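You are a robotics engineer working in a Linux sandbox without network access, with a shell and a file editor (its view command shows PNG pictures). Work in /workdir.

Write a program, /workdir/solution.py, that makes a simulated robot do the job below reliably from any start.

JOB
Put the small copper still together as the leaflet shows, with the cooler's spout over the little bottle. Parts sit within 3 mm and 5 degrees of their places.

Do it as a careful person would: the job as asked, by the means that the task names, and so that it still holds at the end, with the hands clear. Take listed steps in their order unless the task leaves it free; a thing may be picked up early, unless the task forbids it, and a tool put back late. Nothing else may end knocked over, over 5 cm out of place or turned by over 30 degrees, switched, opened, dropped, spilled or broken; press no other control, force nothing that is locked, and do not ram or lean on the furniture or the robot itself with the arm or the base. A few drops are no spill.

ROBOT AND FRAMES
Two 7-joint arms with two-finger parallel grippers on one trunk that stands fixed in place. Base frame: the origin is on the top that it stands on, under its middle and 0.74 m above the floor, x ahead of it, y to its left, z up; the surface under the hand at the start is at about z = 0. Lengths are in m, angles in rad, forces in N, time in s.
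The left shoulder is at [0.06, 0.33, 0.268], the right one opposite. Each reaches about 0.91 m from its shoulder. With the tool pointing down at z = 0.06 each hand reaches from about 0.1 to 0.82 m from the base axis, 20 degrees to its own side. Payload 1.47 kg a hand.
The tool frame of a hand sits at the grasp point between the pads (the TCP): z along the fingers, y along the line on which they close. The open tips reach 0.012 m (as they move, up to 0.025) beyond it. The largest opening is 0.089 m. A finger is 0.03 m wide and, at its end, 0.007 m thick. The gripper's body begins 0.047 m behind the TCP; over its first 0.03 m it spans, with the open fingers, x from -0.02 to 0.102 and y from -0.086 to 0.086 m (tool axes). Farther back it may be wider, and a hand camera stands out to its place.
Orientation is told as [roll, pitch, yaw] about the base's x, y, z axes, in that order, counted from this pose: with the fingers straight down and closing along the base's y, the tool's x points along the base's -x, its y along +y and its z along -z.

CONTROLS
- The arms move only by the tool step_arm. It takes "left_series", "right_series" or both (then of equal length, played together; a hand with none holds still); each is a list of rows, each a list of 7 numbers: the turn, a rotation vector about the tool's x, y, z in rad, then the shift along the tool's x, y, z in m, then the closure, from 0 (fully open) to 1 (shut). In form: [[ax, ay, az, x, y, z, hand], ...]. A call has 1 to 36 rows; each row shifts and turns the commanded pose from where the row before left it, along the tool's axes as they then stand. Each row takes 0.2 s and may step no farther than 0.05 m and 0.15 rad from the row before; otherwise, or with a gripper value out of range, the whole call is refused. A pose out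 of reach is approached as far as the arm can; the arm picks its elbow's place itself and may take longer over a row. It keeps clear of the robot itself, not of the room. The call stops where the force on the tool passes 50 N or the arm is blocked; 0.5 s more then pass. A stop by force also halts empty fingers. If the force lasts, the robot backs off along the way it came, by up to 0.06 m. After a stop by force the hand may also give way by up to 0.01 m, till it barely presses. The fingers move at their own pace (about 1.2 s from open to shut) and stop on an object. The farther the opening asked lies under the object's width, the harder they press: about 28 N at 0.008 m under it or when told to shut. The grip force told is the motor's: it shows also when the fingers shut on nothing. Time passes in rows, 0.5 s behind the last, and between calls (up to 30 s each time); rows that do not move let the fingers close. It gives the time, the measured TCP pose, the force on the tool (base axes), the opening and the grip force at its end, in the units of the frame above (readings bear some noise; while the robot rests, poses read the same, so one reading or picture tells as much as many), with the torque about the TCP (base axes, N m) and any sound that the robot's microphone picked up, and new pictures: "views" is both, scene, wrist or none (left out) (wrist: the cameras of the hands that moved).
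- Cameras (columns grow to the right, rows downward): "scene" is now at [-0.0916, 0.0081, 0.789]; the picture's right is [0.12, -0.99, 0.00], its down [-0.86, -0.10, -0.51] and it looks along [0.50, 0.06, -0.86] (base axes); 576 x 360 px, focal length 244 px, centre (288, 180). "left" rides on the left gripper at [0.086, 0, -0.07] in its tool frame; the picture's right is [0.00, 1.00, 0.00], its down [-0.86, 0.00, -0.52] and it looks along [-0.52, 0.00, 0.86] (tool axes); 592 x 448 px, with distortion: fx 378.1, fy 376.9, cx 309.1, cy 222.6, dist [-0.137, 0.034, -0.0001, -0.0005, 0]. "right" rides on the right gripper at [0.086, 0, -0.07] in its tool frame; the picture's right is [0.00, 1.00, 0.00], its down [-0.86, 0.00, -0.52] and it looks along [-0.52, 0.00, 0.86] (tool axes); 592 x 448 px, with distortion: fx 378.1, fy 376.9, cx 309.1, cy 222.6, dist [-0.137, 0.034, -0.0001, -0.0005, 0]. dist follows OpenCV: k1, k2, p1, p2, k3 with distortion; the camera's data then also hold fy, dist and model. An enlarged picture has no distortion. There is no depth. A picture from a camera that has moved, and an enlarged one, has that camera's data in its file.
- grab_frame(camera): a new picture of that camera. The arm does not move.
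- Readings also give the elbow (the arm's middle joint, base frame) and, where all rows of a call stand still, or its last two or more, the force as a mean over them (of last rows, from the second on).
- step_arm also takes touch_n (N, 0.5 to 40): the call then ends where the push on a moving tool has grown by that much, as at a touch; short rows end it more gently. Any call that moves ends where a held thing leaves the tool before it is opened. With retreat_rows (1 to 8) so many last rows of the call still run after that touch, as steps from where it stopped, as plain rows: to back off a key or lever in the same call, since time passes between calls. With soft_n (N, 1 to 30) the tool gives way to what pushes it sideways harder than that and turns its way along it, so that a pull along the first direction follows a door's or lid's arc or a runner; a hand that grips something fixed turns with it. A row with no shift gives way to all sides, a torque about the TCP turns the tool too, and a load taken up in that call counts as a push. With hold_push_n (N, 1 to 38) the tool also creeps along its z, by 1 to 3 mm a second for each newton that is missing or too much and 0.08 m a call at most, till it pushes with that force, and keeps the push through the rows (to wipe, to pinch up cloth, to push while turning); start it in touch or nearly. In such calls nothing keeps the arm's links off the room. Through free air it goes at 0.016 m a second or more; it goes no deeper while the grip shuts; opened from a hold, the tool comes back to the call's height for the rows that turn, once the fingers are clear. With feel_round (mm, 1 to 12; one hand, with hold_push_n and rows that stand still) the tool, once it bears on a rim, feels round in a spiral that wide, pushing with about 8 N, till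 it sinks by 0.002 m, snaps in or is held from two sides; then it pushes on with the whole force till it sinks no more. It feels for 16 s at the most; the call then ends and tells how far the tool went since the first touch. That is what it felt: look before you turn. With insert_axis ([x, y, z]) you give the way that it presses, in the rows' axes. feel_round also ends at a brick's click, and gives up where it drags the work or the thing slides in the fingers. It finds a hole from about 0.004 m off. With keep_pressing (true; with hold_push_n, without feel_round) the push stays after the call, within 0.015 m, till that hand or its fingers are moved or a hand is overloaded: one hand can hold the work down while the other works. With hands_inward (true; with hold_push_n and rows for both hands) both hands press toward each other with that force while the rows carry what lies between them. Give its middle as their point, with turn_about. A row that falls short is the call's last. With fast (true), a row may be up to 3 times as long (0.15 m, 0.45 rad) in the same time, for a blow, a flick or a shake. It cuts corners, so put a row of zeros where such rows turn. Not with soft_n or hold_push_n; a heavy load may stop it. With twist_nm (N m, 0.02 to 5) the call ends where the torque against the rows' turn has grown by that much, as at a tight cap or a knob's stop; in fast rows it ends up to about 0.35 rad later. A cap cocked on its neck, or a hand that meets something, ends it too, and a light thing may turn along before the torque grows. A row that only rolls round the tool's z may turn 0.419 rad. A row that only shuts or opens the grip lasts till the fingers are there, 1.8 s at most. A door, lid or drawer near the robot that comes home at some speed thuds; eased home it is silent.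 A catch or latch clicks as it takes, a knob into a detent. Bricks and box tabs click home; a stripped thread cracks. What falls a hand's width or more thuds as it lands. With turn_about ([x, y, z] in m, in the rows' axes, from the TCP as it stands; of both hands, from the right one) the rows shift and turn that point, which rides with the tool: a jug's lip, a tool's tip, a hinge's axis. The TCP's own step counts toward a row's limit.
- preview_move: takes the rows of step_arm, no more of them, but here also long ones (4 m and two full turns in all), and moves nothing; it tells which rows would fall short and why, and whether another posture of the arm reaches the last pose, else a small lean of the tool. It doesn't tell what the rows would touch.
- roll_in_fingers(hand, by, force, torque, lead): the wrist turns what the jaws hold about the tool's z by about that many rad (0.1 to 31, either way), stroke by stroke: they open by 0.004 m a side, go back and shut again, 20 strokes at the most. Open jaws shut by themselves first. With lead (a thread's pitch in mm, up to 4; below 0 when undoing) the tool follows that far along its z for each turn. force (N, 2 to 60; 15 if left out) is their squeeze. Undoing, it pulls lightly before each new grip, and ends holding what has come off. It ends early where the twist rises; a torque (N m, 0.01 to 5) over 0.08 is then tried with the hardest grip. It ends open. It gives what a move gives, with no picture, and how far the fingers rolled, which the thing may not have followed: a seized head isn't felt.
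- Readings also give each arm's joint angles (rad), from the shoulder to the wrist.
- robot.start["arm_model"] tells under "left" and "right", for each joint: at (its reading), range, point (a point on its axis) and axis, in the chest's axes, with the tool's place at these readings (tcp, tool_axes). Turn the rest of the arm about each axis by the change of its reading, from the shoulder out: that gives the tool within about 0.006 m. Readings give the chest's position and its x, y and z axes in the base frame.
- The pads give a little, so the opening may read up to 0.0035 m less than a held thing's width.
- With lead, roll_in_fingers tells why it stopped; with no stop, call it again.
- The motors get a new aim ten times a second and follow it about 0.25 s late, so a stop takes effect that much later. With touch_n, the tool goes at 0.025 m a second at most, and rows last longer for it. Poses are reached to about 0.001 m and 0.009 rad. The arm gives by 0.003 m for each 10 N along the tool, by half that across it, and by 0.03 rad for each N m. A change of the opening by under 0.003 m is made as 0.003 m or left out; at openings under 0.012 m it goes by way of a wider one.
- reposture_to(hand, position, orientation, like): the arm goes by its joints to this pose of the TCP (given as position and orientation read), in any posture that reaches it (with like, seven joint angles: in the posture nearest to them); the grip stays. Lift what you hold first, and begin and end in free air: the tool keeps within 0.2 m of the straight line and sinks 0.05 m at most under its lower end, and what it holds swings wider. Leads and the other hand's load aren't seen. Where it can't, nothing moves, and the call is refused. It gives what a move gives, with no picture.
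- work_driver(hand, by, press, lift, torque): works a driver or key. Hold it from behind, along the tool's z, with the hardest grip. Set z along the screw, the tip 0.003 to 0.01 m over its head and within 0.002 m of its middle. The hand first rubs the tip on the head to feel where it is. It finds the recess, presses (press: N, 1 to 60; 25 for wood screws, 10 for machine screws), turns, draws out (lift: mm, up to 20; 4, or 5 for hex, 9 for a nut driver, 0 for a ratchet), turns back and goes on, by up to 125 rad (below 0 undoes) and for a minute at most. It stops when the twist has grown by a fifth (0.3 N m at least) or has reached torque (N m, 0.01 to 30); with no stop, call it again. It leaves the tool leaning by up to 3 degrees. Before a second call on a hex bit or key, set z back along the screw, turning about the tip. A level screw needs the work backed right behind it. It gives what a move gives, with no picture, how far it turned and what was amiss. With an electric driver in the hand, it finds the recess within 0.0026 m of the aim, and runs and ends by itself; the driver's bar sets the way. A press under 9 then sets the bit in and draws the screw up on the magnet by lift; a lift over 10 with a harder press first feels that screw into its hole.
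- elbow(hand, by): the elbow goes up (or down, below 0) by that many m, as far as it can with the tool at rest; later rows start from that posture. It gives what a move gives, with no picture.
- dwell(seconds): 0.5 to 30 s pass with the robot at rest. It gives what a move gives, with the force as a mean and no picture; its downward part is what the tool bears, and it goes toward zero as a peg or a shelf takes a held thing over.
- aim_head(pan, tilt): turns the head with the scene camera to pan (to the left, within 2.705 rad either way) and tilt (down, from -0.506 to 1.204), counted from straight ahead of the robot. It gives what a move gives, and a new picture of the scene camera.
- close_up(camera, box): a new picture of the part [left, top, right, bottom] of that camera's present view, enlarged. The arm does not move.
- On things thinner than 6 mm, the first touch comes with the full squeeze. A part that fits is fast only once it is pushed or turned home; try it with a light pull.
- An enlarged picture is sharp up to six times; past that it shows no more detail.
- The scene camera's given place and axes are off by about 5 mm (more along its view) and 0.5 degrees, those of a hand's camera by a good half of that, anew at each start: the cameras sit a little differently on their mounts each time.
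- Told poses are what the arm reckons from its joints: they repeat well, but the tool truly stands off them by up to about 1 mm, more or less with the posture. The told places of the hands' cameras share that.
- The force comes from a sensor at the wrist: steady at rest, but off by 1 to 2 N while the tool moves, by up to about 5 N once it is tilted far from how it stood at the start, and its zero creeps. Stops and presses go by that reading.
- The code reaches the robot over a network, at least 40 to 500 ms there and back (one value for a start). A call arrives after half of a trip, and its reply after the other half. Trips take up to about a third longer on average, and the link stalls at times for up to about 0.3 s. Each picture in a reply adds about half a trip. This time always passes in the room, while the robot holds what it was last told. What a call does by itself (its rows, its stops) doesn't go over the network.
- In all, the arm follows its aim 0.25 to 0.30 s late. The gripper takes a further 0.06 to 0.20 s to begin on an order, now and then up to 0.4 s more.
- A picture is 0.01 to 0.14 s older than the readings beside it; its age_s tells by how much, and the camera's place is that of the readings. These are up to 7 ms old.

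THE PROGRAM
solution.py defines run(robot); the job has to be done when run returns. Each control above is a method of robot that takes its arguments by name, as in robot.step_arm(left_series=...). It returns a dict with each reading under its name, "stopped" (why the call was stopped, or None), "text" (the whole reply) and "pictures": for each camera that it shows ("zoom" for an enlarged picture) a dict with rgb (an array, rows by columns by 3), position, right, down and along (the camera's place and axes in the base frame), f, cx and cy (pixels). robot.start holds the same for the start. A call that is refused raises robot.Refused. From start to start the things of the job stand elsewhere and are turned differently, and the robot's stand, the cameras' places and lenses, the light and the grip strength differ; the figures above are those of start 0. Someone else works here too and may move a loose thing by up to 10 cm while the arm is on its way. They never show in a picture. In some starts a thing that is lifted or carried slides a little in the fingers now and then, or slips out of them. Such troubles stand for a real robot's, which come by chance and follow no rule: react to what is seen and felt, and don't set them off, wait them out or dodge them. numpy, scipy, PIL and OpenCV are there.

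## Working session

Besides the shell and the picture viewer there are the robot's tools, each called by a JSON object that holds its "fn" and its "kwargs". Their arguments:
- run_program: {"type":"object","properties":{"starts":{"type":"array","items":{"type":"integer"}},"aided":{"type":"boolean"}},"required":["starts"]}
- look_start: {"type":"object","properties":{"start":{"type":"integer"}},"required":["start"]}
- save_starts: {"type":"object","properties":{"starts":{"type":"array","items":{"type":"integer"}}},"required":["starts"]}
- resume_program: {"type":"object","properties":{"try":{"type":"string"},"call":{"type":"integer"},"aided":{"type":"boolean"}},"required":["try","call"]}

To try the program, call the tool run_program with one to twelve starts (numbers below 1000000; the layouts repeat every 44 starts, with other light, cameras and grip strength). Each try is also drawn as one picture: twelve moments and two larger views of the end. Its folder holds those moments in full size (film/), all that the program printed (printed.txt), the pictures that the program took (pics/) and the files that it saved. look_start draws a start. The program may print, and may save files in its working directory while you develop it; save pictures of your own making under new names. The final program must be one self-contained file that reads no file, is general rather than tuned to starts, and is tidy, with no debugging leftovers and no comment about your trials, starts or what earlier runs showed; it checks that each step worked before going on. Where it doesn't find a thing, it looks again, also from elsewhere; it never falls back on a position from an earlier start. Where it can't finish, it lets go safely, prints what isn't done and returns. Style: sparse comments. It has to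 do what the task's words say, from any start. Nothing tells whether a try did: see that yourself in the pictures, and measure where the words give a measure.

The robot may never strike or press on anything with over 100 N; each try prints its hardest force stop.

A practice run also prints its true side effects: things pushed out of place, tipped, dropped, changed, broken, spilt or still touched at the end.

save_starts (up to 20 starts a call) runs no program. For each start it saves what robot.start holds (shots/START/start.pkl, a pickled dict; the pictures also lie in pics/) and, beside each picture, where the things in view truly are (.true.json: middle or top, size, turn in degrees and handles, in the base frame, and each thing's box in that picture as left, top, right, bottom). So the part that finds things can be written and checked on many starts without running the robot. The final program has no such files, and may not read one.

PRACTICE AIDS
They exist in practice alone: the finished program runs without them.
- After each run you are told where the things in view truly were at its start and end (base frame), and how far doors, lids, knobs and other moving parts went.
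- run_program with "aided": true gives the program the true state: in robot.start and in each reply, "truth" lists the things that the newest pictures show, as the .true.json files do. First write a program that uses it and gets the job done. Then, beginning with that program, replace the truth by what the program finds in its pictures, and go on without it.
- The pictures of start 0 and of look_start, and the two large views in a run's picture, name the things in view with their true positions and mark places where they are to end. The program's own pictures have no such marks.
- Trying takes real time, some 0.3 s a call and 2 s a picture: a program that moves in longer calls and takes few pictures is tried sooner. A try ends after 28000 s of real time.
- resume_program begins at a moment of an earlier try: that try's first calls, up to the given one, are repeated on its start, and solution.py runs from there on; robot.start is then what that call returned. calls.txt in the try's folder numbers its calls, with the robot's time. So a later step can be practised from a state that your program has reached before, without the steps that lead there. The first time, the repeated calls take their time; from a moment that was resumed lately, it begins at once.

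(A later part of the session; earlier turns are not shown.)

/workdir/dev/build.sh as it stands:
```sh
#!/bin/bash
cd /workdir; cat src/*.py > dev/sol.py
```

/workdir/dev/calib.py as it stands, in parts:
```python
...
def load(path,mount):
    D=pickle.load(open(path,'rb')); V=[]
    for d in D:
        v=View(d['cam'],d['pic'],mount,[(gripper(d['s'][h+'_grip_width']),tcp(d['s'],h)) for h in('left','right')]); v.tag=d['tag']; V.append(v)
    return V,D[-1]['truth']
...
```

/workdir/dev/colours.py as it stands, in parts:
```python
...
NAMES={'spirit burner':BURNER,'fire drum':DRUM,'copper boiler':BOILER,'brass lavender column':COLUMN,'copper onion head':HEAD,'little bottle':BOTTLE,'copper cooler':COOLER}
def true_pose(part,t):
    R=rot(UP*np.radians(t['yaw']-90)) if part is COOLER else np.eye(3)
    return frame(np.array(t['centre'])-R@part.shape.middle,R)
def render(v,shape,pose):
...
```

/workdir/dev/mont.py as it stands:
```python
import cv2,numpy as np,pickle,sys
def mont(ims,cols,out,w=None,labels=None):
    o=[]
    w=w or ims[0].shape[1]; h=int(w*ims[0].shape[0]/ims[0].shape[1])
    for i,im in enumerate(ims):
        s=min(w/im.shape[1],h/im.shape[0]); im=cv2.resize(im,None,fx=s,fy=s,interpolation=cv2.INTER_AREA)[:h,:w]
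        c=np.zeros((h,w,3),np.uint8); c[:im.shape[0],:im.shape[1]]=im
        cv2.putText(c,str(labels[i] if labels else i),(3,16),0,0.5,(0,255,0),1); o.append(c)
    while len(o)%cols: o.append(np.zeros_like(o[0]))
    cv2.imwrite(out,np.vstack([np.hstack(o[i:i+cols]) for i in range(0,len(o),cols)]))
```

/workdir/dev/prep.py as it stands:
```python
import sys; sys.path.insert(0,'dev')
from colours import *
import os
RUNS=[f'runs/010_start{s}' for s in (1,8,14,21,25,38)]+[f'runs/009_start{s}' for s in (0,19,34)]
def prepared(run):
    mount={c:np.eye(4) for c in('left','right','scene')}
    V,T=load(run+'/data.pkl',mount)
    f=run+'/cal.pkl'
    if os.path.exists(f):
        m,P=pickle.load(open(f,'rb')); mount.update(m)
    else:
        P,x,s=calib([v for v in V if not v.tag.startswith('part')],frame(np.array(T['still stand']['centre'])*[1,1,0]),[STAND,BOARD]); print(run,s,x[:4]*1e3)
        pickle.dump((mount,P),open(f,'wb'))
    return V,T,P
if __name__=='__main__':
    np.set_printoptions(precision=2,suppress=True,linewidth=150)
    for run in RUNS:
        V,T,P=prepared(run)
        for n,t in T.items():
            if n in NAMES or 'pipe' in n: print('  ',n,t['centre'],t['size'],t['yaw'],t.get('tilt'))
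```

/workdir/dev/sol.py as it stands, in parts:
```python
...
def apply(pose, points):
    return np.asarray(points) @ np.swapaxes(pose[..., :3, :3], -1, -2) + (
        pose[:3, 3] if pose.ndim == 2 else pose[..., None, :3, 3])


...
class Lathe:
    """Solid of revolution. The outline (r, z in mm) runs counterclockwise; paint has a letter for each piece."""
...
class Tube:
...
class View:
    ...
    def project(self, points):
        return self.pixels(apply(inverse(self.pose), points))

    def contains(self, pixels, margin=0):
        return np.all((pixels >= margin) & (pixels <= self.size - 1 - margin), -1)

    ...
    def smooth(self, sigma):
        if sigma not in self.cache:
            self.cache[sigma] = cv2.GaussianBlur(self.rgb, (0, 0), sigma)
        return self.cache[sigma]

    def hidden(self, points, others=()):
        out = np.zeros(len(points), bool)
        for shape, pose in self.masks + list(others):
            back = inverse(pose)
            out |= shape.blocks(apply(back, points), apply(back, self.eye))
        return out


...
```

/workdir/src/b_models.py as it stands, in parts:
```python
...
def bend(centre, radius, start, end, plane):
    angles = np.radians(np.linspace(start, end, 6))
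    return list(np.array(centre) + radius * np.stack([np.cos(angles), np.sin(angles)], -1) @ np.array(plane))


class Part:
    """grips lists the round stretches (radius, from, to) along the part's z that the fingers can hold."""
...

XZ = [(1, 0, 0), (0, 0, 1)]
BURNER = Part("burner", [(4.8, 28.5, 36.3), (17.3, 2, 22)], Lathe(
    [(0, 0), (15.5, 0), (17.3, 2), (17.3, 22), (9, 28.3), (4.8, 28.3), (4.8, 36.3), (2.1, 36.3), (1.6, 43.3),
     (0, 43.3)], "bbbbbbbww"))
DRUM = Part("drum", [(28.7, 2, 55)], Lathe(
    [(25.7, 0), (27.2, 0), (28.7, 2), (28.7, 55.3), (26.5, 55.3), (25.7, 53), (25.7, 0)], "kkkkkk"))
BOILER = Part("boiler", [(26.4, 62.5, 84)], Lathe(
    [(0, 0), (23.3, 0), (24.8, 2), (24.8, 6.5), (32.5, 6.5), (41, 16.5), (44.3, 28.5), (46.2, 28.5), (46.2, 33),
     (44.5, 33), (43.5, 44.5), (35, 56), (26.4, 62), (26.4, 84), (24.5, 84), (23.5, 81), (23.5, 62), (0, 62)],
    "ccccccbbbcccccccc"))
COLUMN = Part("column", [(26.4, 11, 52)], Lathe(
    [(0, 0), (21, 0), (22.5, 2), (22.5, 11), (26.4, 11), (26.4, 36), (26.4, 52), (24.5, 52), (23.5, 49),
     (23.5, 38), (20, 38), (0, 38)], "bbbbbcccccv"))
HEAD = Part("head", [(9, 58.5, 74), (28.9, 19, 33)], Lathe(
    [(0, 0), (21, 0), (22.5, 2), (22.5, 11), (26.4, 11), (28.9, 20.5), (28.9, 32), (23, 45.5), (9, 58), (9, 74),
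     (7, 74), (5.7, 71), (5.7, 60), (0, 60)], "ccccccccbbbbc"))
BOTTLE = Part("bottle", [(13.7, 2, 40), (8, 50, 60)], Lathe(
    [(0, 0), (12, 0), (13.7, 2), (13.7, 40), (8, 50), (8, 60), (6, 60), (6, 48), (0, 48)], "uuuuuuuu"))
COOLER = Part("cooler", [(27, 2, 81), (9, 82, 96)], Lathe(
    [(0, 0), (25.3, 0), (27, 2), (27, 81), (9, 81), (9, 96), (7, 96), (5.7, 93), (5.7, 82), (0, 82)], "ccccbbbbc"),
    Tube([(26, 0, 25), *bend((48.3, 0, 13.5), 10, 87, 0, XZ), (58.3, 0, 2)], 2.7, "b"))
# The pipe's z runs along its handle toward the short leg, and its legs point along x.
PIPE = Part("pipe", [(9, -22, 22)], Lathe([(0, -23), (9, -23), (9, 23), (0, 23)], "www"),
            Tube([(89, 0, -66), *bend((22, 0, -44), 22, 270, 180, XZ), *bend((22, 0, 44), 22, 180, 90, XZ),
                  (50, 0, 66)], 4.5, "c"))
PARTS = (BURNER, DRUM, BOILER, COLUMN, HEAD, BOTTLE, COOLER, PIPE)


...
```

View /tmp/a.png

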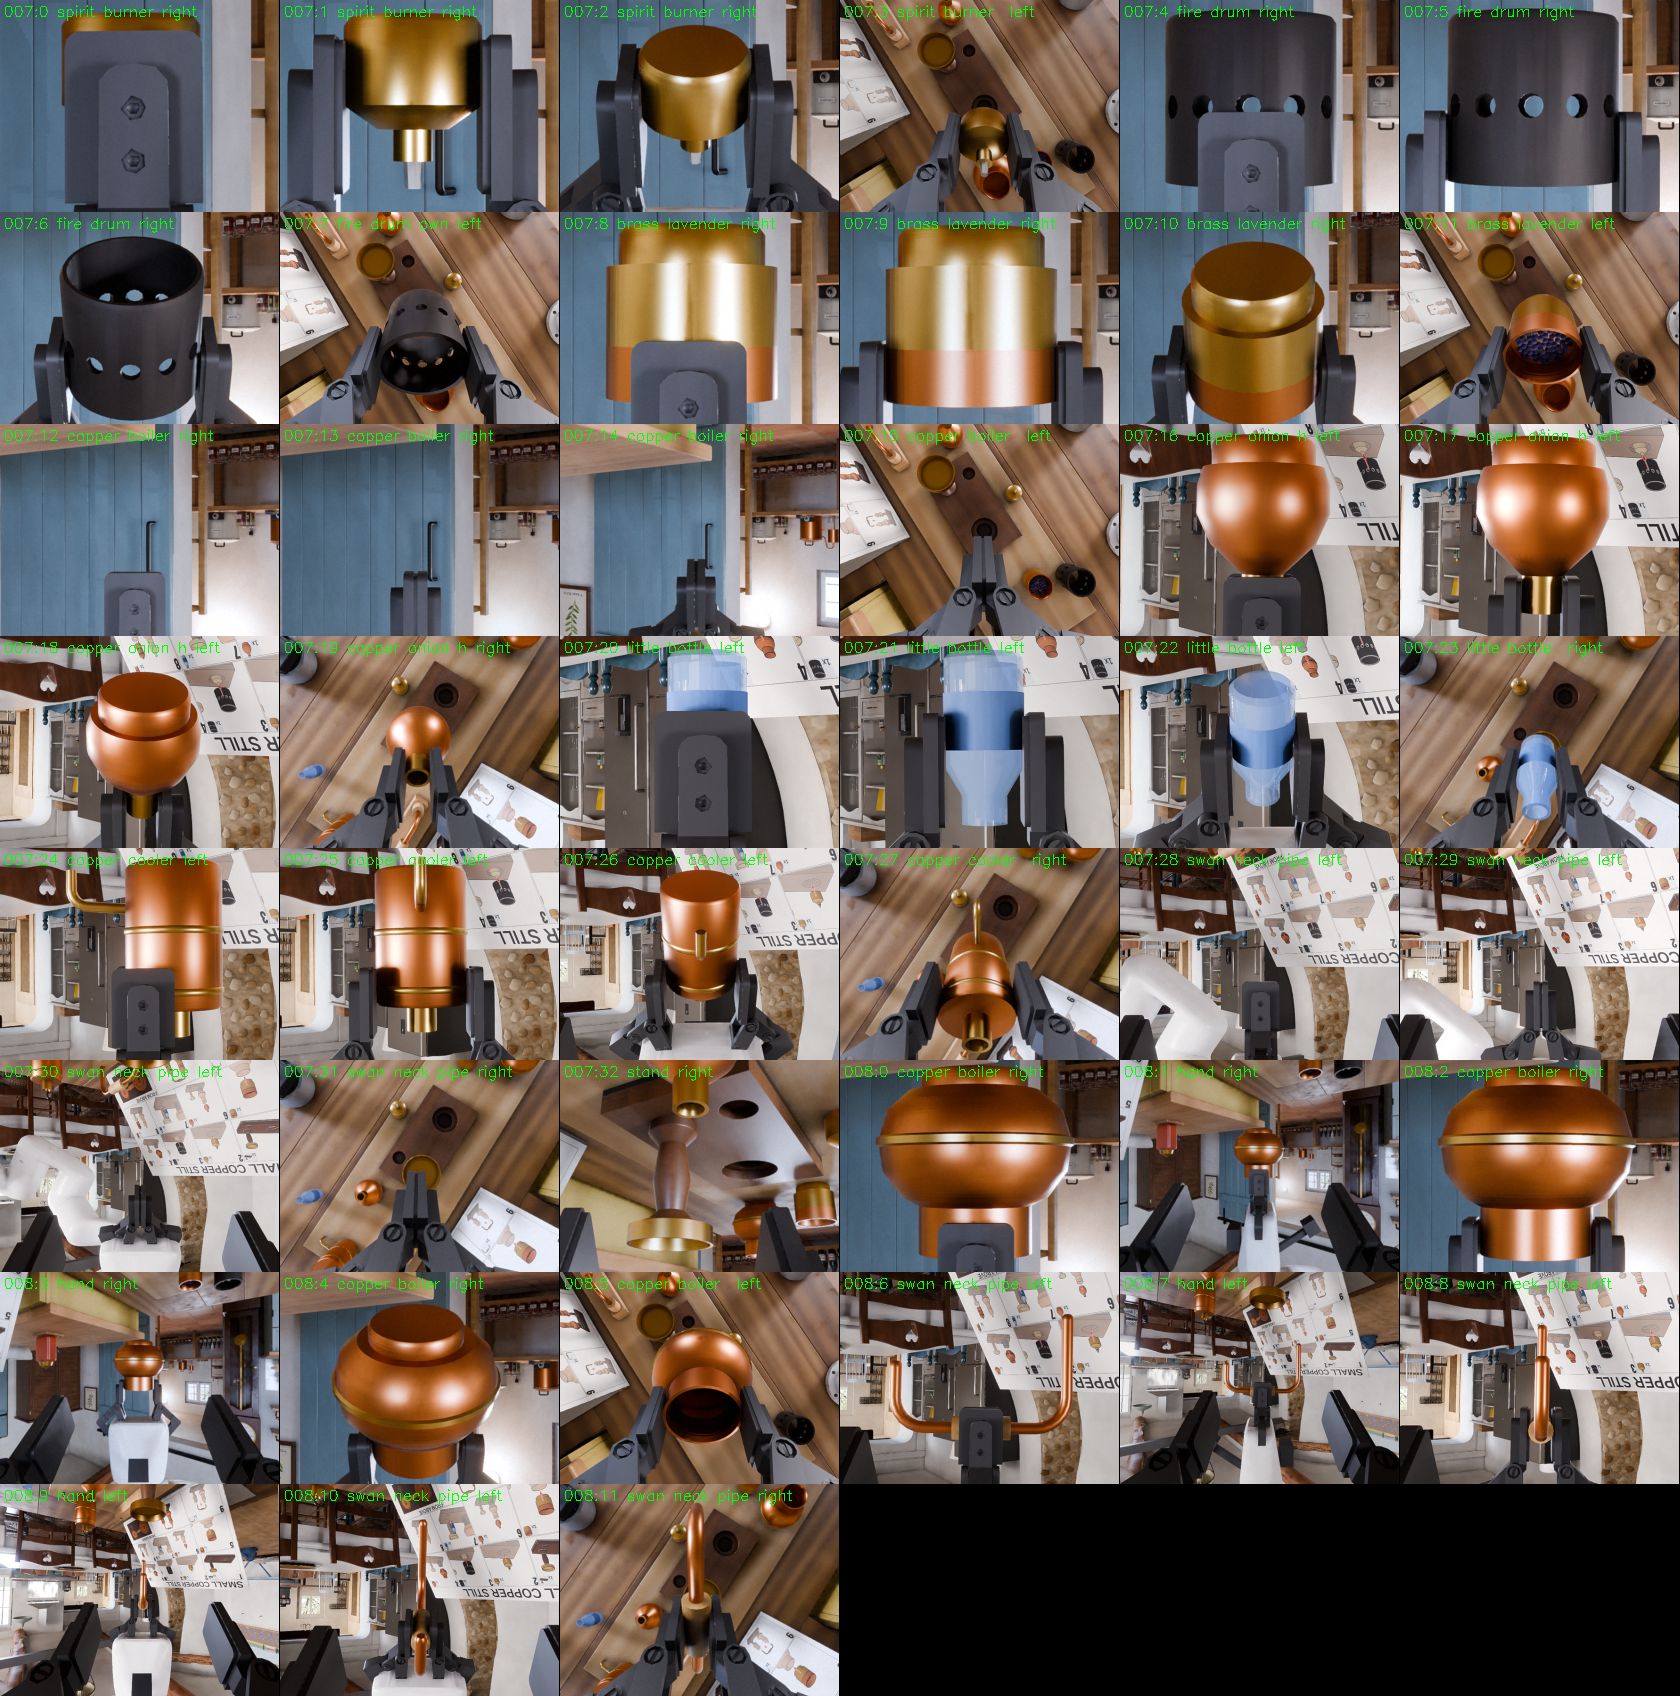

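```bash
cd /workdir && cat dev/meas.py && cat > /tmp/v3.py <<'E'
import sys; sys.path.insert(0,'dev')
from calib import *
L7=pickle.load(open(f'runs/007_start35/log.pkl','rb'));L8=pickle.load(open(f'runs/008_start35/log.pkl','rb'))
print(L8[6].keys())
ims=[cv2.resize(l['pic']['rgb'][::-1,::-1,::-1],None,fx=1.4,fy=1.4,interpolation=cv2.INTER_CUBIC) for l in (L8[6],L7[24])]
mont(ims,2,'/tmp/a.png')
for l in (L8[6],L7[24]): print({k:v for k,v in l['pic'].items() if k!='rgb'},l['pose'],[ (k,v) for k,v in l['truth'].items() if 'pipe' in k or 'cooler' in k])
E
python3 /tmp/v3.py
```

```text
import sys; sys.path.insert(0,'dev')
from mont import *
def proj(pic,X):
    R=np.array([pic['right'],pic['down'],pic['along']]); x=(X-pic['position'])@R.T
    return np.stack([pic['cx']+pic['f']*x[...,0]/x[...,2],pic['cy']+pic['f']*x[...,1]/x[...,2]],-1)
def rect(pic,O,ex,ez,x0,x1,z0,z1,s,step=5):
    xs=np.arange(x0,x1,1/s); zs=np.arange(z1,z0,-1/s)
    X=O+xs[None,:,None]*1e-3*ex+zs[:,None,None]*1e-3*ez
    uv=(proj(pic,X)-0.5).astype(np.float32)
    im=cv2.remap(pic['rgb'][:,:,::-1].copy(),uv[...,0],uv[...,1],cv2.INTER_CUBIC)
    ov=im.copy()
    for x in range(-300,300,step):
        if x0<x<x1:
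            u=int((x-x0)*s); cv2.line(ov,(u,0),(u,im.shape[0]),(0,255,0) if x%(2*step)==0 else (255,255,255),1)
        if z0<x<z1:
            v=int((z1-x)*s); cv2.line(ov,(0,v),(im.shape[1],v),(0,255,0) if x%(2*step)==0 else (255,255,255),1)
    im=cv2.addWeighted(im,0.65,ov,0.35,0)
    for x in range(-300,300,2*step):
        if x0<x<x1: cv2.putText(im,str(x),(int((x-x0)*s)-8,10),0,0.35,(0,255,255),1)
        if z0<x<z1: cv2.putText(im,str(x),(0,int((z1-x)*s)+3),0,0.35,(0,255,255),1)
    return im
dict_keys(['tag', 'hand', 'pose', 'pic', 'truth', 'width', 'held'])
{'position': array([0.2151, 0.2379, 0.2572]), 'right': array([ 0.8211,  0.5705, -0.0188]), 'down': array([ 0.0397, -0.0243,  0.999 ]), 'along': array([ 0.5695, -0.8209, -0.0425]), 'f': 840.5, 'cx': 330.2, 'cy': 205.4, 'age_s': 0.038} (array([0.2757, 0.151 , 0.2899]), array([[-0.32924029,  0.82083929,  0.46671586],
       [ 0.44517436,  0.57083049, -0.68990748],
       [-0.83271881, -0.01937541, -0.55335701]])) [('copper cooler', {'name': 'copper cooler', 'centre': [0.313, -0.25, 0.06], 'size': [0.055, 0.09, 0.096], 'yaw': -90.0, 'tilt': 0, 'foot_top_z': [0.012, 0.108]}), ('swan neck pipe', {'name': 'swan neck pipe', 'centre': [0.38, -0.02, 0.25], 'size': [0.144, 0.018, 0.098], 'yaw': 33.0, 'tilt': 0, 'foot_top_z': [0.202, 0.299]})]
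{'position': array([0.2181, 0.2334, 0.2706]), 'right': array([0.8432, 0.5375, 0.0047]), 'down': array([-0.0036, -0.0031,  1.    ]), 'along': array([ 5.375e-01, -8.432e-01, -8.000e-04]), 'f': 1114.2, 'cx': 296.1, 'cy': 225.4, 'age_s': 0.045} (array([0.274 , 0.1453, 0.3077]), array([[-0.27698293,  0.8430936 ,  0.46094862],
       [ 0.44003628,  0.53775453, -0.71915794],
       [-0.85419466,  0.00363964, -0.5199406 ]])) [('copper cooler', {'name': 'copper cooler', 'centre': [0.381, -0.019, 0.269], 'size': [0.055, 0.09, 0.096], 'yaw': -57.0, 'tilt': 0, 'foot_top_z': [0.221, 0.317]}), ('swan neck pipe', {'name': 'swan neck pipe', 'centre': [0.44, -0.185, 0.061], 'size': [0.144, 0.018, 0.098], 'yaw': -90.0, 'tilt': 0, 'foot_top_z': [0.011, 0.11]})]
```

View /tmp/a.png

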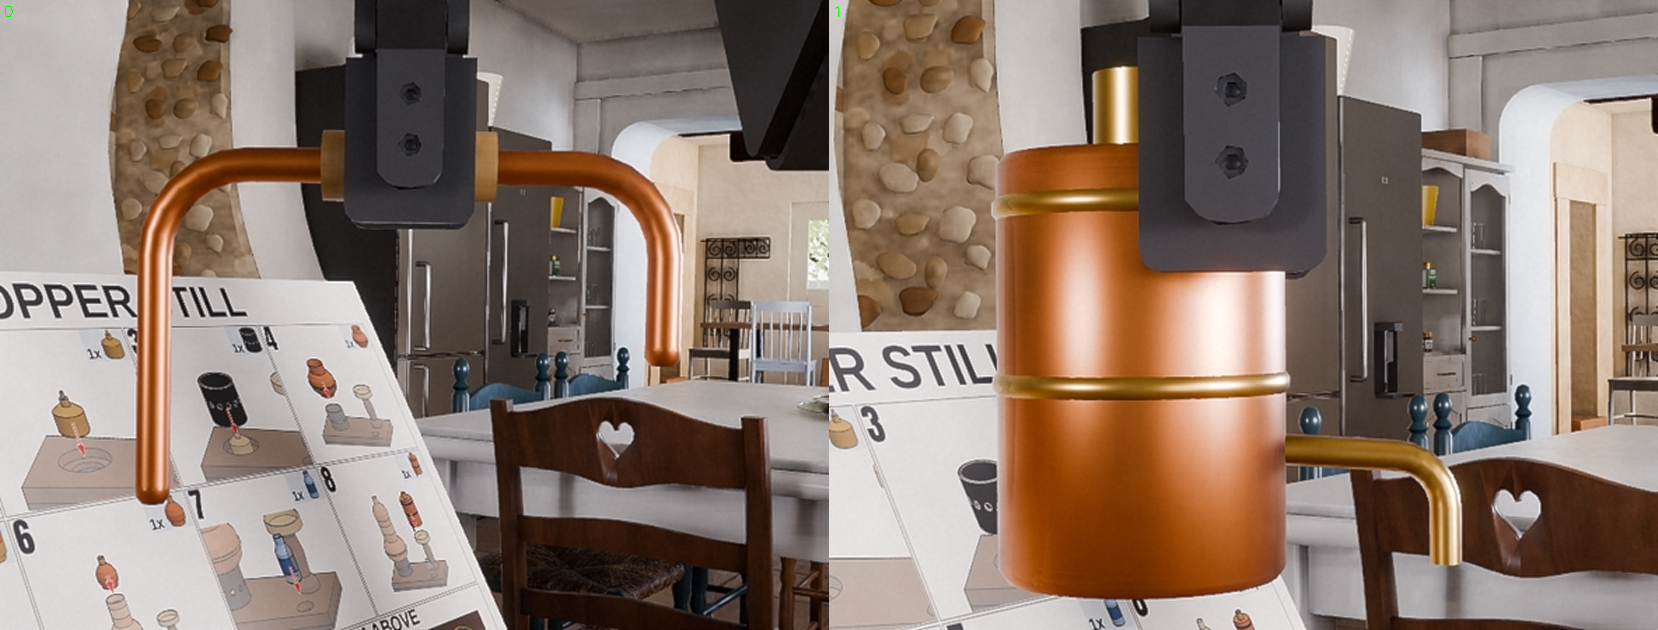

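```bash
cd /workdir && python3 - <<'E'
import re
s=open('src/b_models.py').read()
a=s.index('XZ = ['); b=s.index('PARTS = (')
s=s[:a]+'''XZ = [(1, 0, 0), (0, 0, 1)]
BURNER = Part("burner", [(5, 28.5, 35.8), (17.5, 2, 22)], Lathe(
    [(0, 0), (15.7, 0), (17.5, 2), (17.5, 21.8), (9, 28), (5, 28), (5, 35.8), (2.4, 35.8), (1.9, 43.4), (0, 43.4)],
    "bbbbbbbww"))
DRUM = Part("drum", [(28.8, 2, 55)], Lathe(
    [(25.9, 0), (27.3, 0), (28.8, 2), (28.8, 55.2), (25.9, 55.2), (25.9, 0)], "kkkkk"))
BOILER = Part("boiler", [(26.5, 62, 83.5)], Lathe(
    [(0, 0), (23.3, 0), (24.8, 2), (24.8, 6.5), (32.5, 6.5), (41, 16.5), (44.3, 28.5), (46.2, 29.5), (46.2, 32.5),
     (44.5, 33.5), (43.2, 44.5), (35, 56), (26.5, 61.5), (26.5, 83.6), (24.6, 83.6), (23.5, 81), (23.5, 61.5),
     (0, 61.5)], "ccccccbbbcccccccc"))
COLUMN = Part("column", [(26.5, 11, 52)], Lathe(
    [(0, 0), (21, 0), (22.5, 2), (22.5, 11), (26.5, 11), (26.5, 36), (26.5, 52), (24.6, 52), (23.5, 49),
     (23.5, 38), (0, 38)], "bbbbbccccv"))
HEAD = Part("head", [(9, 58.5, 74), (28.9, 20, 32)], Lathe(
    [(0, 0), (21, 0), (22.5, 2), (22.5, 11), (26.4, 11), (28.9, 20.5), (28.9, 32), (22.8, 45.5), (9, 58.2), (9, 74),
     (6.8, 74), (5.5, 71), (5.5, 60), (0, 60)], "ccccccccbbbbc"))
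BOTTLE = Part("bottle", [(14, 2, 39.5), (8, 50, 60)], Lathe(
    [(0, 0), (12.3, 0), (14, 2), (14, 39.5), (8, 50), (8, 60), (6, 60), (6, 48), (0, 48)], "uuuuuuuu"))
COOLER = Part("cooler", [(27, 2, 80), (9, 81.5, 96)], Lathe(
    [(0, 0), (25.2, 0), (26.9, 2), (26.9, 35.5), (27.9, 37.5), (26.9, 39.5), (26.9, 68.7), (27.9, 70.7), (26.9, 72.7),
     (26.9, 80.7), (9, 80.7), (9, 96), (6.8, 96), (5.5, 93), (5.5, 82), (0, 82)], "cccbbcbbccbbbbc"),
    Tube([(26, 0, 25.3), *bend((48, 0, 13.4), 10, 87, 0, XZ), (58, 0, 3)], 2.5, "b"))
# The pipe's z runs along its handle toward the short leg, and its legs point along x.
PIPE = Part("pipe", [(9, -22, 22)], Lathe([(0, -22.2), (9, -22.2), (9, 22.2), (0, 22.2)], "www"),
            Tube([(88, 0, -65.7), *bend((24.5, 0, -41.2), 24.5, 270, 180, XZ),
                  *bend((24.5, 0, 41.2), 24.5, 180, 90, XZ), (51, 0, 65.7)], 4.2, "c"))
'''+s[b:]
open('src/b_models.py','w').write(s)
E
bash dev/build.sh; python3 - <<'E'
import json,glob,pickle,numpy as np
for i in range(0,40):
    T=json.load(open(glob.glob(f'/workdir/shots/{i}/pics/*scene.true.json')[0]))
    T=T if isinstance(T,list) else T.get('things',T)
    d={t['name']:t for t in T}
    l=d.get('still leaflet'); s=d.get('still stand')
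    if i<14: print(i,l and (l['centre'],l['yaw']),s and (s['centre'],s['yaw']))
    extra=[n for n in d if n not in('still leaflet','still stand','still board','spirit burner','fire drum','copper boiler','brass lavender column','copper onion head','little bottle','copper cooler','swan neck pipe')]
    if extra or (l and l['yaw']!=-90): print(i,extra,l)
S=pickle.load(open('/workdir/shots/0/start.pkl','rb'))
print(json.dumps(S['arm_model'],default=lambda x:np.asarray(x).tolist()))
E
```

```text
0 ([0.619, -0.303, 0.133], -88.0) ([0.355, 0.015, 0.072], -90.0)
0 [] {'name': 'still leaflet', 'centre': [0.619, -0.303, 0.133], 'size': [0.42, 0.193, 0.265], 'yaw': -88.0, 'tilt': 0, 'foot_top_z': [0.0, 0.265], 'box': [332, 69, 471, 159]}
1 ([0.63, -0.307, 0.133], -88.0) ([0.355, -0.035, 0.072], -90.0)
1 [] {'name': 'still leaflet', 'centre': [0.63, -0.307, 0.133], 'size': [0.42, 0.193, 0.265], 'yaw': -88.0, 'tilt': 0, 'foot_top_z': [0.0, 0.265], 'box': [306, 18, 460, 125]}
2 ([0.564, -0.267, 0.133], -90.0) ([0.305, 0.015, 0.072], -90.0)
2 ['egg timer dial', 'fruit cabinet fifth third drawer'] {'name': 'still leaflet', 'centre': [0.564, -0.267, 0.133], 'size': [0.42, 0.193, 0.265], 'yaw': -90.0, 'tilt': 0, 'foot_top_z': [0.0, 0.265], 'box': [301, 50, 435, 137]}
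3 ([0.624, -0.24, 0.133], -87.0) ([0.355, 0.065, 0.072], -90.0)
3 [] {'name': 'still leaflet', 'centre': [0.624, -0.24, 0.133], 'size': [0.42, 0.193, 0.265], 'yaw': -87.0, 'tilt': 0, 'foot_top_z': [0.0, 0.265], 'box': [311, 55, 451, 148]}
4 ([0.571, -0.273, 0.133], -86.0) ([0.305, 0.015, 0.072], -90.0)
4 [] {'name': 'still leaflet', 'centre': [0.571, -0.273, 0.133], 'size': [0.42, 0.193, 0.265], 'yaw': -86.0, 'tilt': 0, 'foot_top_z': [0.0, 0.265], 'box': [316, 54, 450, 137]}
5 ([0.582, -0.213, 0.133], -89.0) ([0.305, 0.065, 0.072], -90.0)
5 [] {'name': 'still leaflet', 'centre': [0.582, -0.213, 0.133], 'size': [0.42, 0.193, 0.265], 'yaw': -89.0, 'tilt': 0, 'foot_top_z': [0.0, 0.265], 'box': [321, 39, 497, 156]}
6 ([0.632, -0.124, 0.133], -89.0) ([0.355, 0.115, 0.072], -90.0)
6 [] {'name': 'still leaflet', 'centre': [0.632, -0.124, 0.133], 'size': [0.42, 0.193, 0.265], 'yaw': -89.0, 'tilt': 0, 'foot_top_z': [0.0, 0.265], 'box': [347, 86, 522, 210]}
7 ([0.611, -0.108, 0.133], -90.0) ([0.355, 0.115, 0.072], -90.0)
8 ([0.576, -0.201, 0.133], -89.0) ([0.305, 0.065, 0.072], -90.0)
8 [] {'name': 'still leaflet', 'centre': [0.576, -0.201, 0.133], 'size': [0.42, 0.193, 0.265], 'yaw': -89.0, 'tilt': 0, 'foot_top_z': [0.0, 0.265], 'box': [259, 0, 415, 109]}
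9 ([0.57, -0.152, 0.133], -89.0) ([0.305, 0.065, 0.072], -90.0)
9 [] {'name': 'still leaflet', 'centre': [0.57, -0.152, 0.133], 'size': [0.42, 0.193, 0.265], 'yaw': -89.0, 'tilt': 0, 'foot_top_z': [0.0, 0.265], 'box': [300, 83, 438, 177]}
10 ([0.615, -0.285, 0.133], -90.0) ([0.355, 0.015, 0.072], -90.0)
11 ([0.613, -0.254, 0.133], -92.0) ([0.355, 0.065, 0.072], -90.0)
11 [] {'name': 'still leaflet', 'centre': [0.613, -0.254, 0.133], 'size': [0.42, 0.193, 0.265], 'yaw': -92.0, 'tilt': 0, 'foot_top_z': [0.0, 0.265], 'box': [335, 56, 499, 168]}
12 ([0.564, -0.148, 0.133], -90.0) ([0.305, 0.115, 0.072], -90.0)
13 ([0.624, -0.184, 0.133], -87.0) ([0.355, 0.115, 0.072], -90.0)
13 [] {'name': 'still leaflet', 'centre': [0.624, -0.184, 0.133], 'size': [0.42, 0.193, 0.265], 'yaw': -87.0, 'tilt': 0, 'foot_top_z': [0.0, 0.265], 'box': [326, 50, 498, 167]}
14 ['egg timer dial'] {'name': 'still leaflet', 'centre': [0.578, -0.259, 0.133], 'size': [0.42, 0.193, 0.265], 'yaw': -89.0, 'tilt': 0, 'foot_top_z': [0.0, 0.265], 'box': [335, 73, 488, 173]}
15 [] {'name': 'still leaflet', 'centre': [0.609, -0.232, 0.133], 'size': [0.42, 0.193, 0.265], 'yaw': -92.0, 'tilt': 0, 'foot_top_z': [0.0, 0.265], 'box': [339, 78, 489, 181]}
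16 [] {'name': 'still leaflet', 'centre': [0.566, -0.285, 0.133], 'size': [0.42, 0.193, 0.265], 'yaw': -89.0, 'tilt': 0, 'foot_top_z': [0.0, 0.265], 'box': [310, 57, 440, 139]}
17 [] {'name': 'still leaflet', 'centre': [0.57, -0.302, 0.133], 'size': [0.42, 0.193, 0.265], 'yaw': -86.0, 'tilt': 0, 'foot_top_z': [0.0, 0.265], 'box': [269, 48, 379, 142]}
19 ['egg timer dial'] {'name': 'still leaflet', 'centre': [0.569, -0.16, 0.133], 'size': [0.42, 0.193, 0.265], 'yaw': -94.0, 'tilt': 0, 'foot_top_z': [0.0, 0.265], 'box': [318, 50, 474, 163]}
20 [] {'name': 'still leaflet', 'centre': [0.575, -0.266, 0.133], 'size': [0.42, 0.193, 0.265], 'yaw': -88.0, 'tilt': 0, 'foot_top_z': [0.0, 0.265], 'box': [362, 63, 555, 188]}
21 [] {'name': 'still leaflet', 'centre': [0.607, -0.256, 0.133], 'size': [0.42, 0.193, 0.265], 'yaw': -91.0, 'tilt': 0, 'foot_top_z': [0.0, 0.265], 'box': [279, 57, 400, 145]}
22 [] {'name': 'still leaflet', 'centre': [0.62, -0.278, 0.133], 'size': [0.42, 0.193, 0.265], 'yaw': -87.0, 'tilt': 0, 'foot_top_z': [0.0, 0.265], 'box': [300, 23, 447, 129]}
23 [] {'name': 'still leaflet', 'centre': [0.566, -0.246, 0.133], 'size': [0.42, 0.193, 0.265], 'yaw': -92.0, 'tilt': 0, 'foot_top_z': [0.0, 0.265], 'box': [323, 36, 495, 153]}
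24 [] {'name': 'still leaflet', 'centre': [0.608, -0.196, 0.133], 'size': [0.42, 0.193, 0.265], 'yaw': -89.0, 'tilt': 0, 'foot_top_z': [0.0, 0.265], 'box': [323, 87, 474, 190]}
25 [] {'name': 'still leaflet', 'centre': [0.633, -0.196, 0.133], 'size': [0.42, 0.193, 0.265], 'yaw': -89.0, 'tilt': 0, 'foot_top_z': [0.0, 0.265], 'box': [288, 42, 425, 135]}
26 [] {'name': 'still leaflet', 'centre': [0.618, -0.303, 0.133], 'size': [0.42, 0.193, 0.265], 'yaw': -91.0, 'tilt': 0, 'foot_top_z': [0.0, 0.265], 'box': [312, 44, 433, 131]}
27 [] {'name': 'still leaflet', 'centre': [0.632, -0.156, 0.133], 'size': [0.42, 0.193, 0.265], 'yaw': -89.0, 'tilt': 0, 'foot_top_z': [0.0, 0.265], 'box': [326, 33, 500, 155]}
28 [] {'name': 'still leaflet', 'centre': [0.623, -0.126, 0.133], 'size': [0.42, 0.193, 0.265], 'yaw': -92.0, 'tilt': 0, 'foot_top_z': [0.0, 0.265], 'box': [295, 52, 424, 147]}
30 [] {'name': 'still leaflet', 'centre': [0.632, -0.296, 0.133], 'size': [0.42, 0.193, 0.265], 'yaw': -91.0, 'tilt': 0, 'foot_top_z': [0.0, 0.265], 'box': [291, 43, 411, 132]}
31 [] {'name': 'still leaflet', 'centre': [0.614, -0.3, 0.133], 'size': [0.42, 0.193, 0.265], 'yaw': -92.0, 'tilt': 0, 'foot_top_z': [0.0, 0.265], 'box': [313, 76, 438, 159]}
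32 [] {'name': 'still leaflet', 'centre': [0.621, -0.181, 0.133], 'size': [0.42, 0.193, 0.265], 'yaw': -92.0, 'tilt': 0, 'foot_top_z': [0.0, 0.265], 'box': [312, 87, 453, 184]}
33 [] {'name': 'still leaflet', 'centre': [0.567, -0.082, 0.133], 'size': [0.42, 0.193, 0.265], 'yaw': -89.0, 'tilt': 0, 'foot_top_z': [0.0, 0.265], 'box': [327, 85, 494, 197]}
35 [] {'name': 'still leaflet', 'centre': [0.61, -0.173, 0.133], 'size': [0.42, 0.193, 0.265], 'yaw': -91.0, 'tilt': 0, 'foot_top_z': [0.0, 0.265], 'box': [286, 57, 416, 148]}
36 [] {'name': 'still leaflet', 'centre': [0.578, -0.271, 0.133], 'size': [0.42, 0.193, 0.265], 'yaw': -91.0, 'tilt': 0, 'foot_top_z': [0.0, 0.265], 'box': [301, 64, 427, 147]}
37 [] {'name': 'still leaflet', 'centre': [0.622, -0.166, 0.133], 'size': [0.42, 0.193, 0.265], 'yaw': -89.0, 'tilt': 0, 'foot_top_z': [0.0, 0.265], 'box': [330, 51, 494, 170]}
38 [] {'name': 'still leaflet', 'centre': [0.575, -0.265, 0.133], 'size': [0.42, 0.193, 0.265], 'yaw': -87.0, 'tilt': 0, 'foot_top_z': [0.0, 0.265], 'box': [325, 58, 475, 153]}
{"left": {"at": [0.66061, -0.3536, -0.28047, 2.25531, -0.10158, 1.22854, -2.71154], "range": [[-3.05433, 3.05433], [-2.02458, 2.05949], [-3.05433, 3.05433], [-0.05236, 3.15905], [-3.05433, 3.05433], [-1.65806, 3.10669], [-3.05433, 3.05433]], "point": [[0.06, 0.33, 0.0], [0.06, 0.33, 0.0], [-0.0201, 0.3923, 0.2749], [0.0262, 0.3747, 0.2924], [0.3461, 0.2363, 0.2501], [0.3461, 0.2363, 0.2501], [0.4152, 0.2045, 0.1532]], "axis": [[0.0, 0.0, -1.0], [0.6136, 0.7896, 0.0], [0.2735, -0.2125, -0.9381], [0.3846, 0.9181, -0.0959], [-0.8559, 0.3935, 0.3354], [0.4176, 0.9086, -0.0003], [-0.0002, 0.0004, 1.0]], "slides": [false, false, false, false, false, false, false], "tcp": [0.4152, 0.2044, 0.0034], "tool_axes": [[-1.0, 0.0007, -0.0002], [0.0007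, 1.0, -0.0004], [0.0002, -0.0004, -1.0]]}, "right": {"at": [1.44793, -0.38589, -0.89867, 2.1595, -0.31608, 1.24529, -2.45044], "range": [[-3.05433, 3.05433], [-2.02458, 2.05949], [-3.05433, 3.05433], [-0.05236, 3.15905], [-3.05433, 3.05433], [-1.65806, 3.10669], [-3.05433, 3.05433]], "point": [[0.06, -0.33, 0.0], [0.06, -0.33, 0.0], [0.0465, -0.4394, 0.2715], [0.091, -0.4144, 0.2838], [0.3746, -0.2112, 0.2441], [0.3746, -0.2112, 0.2441], [0.4332, -0.1628, 0.1472]], "axis": [[0.0, 0.0, 1.0], [-0.9925, 0.1226, 0.0], [-0.0461, -0.3735, 0.9265], [-0.5291, 0.7958, 0.2945], [0.7303, 0.6037, -0.3196], [-0.6372, 0.7707, 0.0], [0.0002, 0.0002, -1.0]], "slides": [false, false, false, false, false, false, false], "tcp": [0.4332, -0.1627, -0.0026], "tool_axes": [[-1.0, 0.0003, -0.0002], [0.0003, 1.0, 0.0002], [0.0002, 0.0002, -1.0]]}}
```

```bash
cd /workdir && cat > /tmp/sc.py <<'E'
import sys; sys.path.insert(0,'dev')
from prep import *
ims=[]
COL={'c':(0,80,255),'b':(0,220,220),'k':(255,0,255),'u':(255,100,0),'v':(255,0,120),'w':None}
for run in RUNS[:6]:
    V,T,P=prepared(run)
    W=[v for v in V if v.tag in('tile','cal')]
    for v in (W[0],W[2]):
        g=np.stack(np.meshgrid(np.arange(-.1,.13,.004),np.arange(-.35,.35,.004),[.012]),-1).reshape(-1,3); u=v.project(apply(P,g)); u=u[v.contains(u)].astype(int)
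        ref=np.median(v.rgb[u[:,1],u[:,0]],0)
        L=np.log((v.smooth(.7)+8)/(ref+8)); a=L[...,0]-L[...,1]; b=L[...,2]-L[...,1]; l=L[...,1]
        g=np.stack(np.meshgrid(np.arange(.1,.46,.004),np.arange(-.2,.45,.004),[.0]),-1).reshape(-1,3); g=g[~v.hidden(g)]; u=v.project(g); u=u[v.contains(u)].astype(int)
        lab=np.full(a.shape,' '); lab[u[:,1],u[:,0]]='t'
        for n,part in NAMES.items():
            t=T[n]
            c=v.project(np.array(t['centre'])); r=int(part.shape.radius*v.f/np.linalg.norm(v.eye-t['centre']))
            lab[max(0,int(c[1])-r):max(0,int(c[1])+r),max(0,int(c[0])-r):max(0,int(c[0])+r)]=' '
        for n,part in NAMES.items():
            t=T[n]
            if t['tilt']: continue
            g,C,X=render(v,part.shape,true_pose(part,t))
            if len(g):
                k=~v.hidden(X); lab[g[k,1],g[k,0]]=C[k]
        im=np.zeros((260,520,3),np.uint8)
        for key,col in [('t',(130,130,130))]+list(COL.items()):
            if col is None: continue
            m=lab==key
            for X,Y,o in ((a[m]*130+90,130-b[m]*130,0),(a[m]*130+90,70-l[m]*70,260)):
                im[np.clip(Y,0,259).astype(int),np.clip(X,0,259).astype(int)+o]=col
        cv2.putText(im,str(ref.astype(int)),(100,15),0,.45,(255,255,255)); im[:,260]=80; im[-1]=80
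        ims.append(im)
mont(ims,3,'/tmp/a.png',520)
E
python3 /tmp/sc.py
```

```text
(no output)
```

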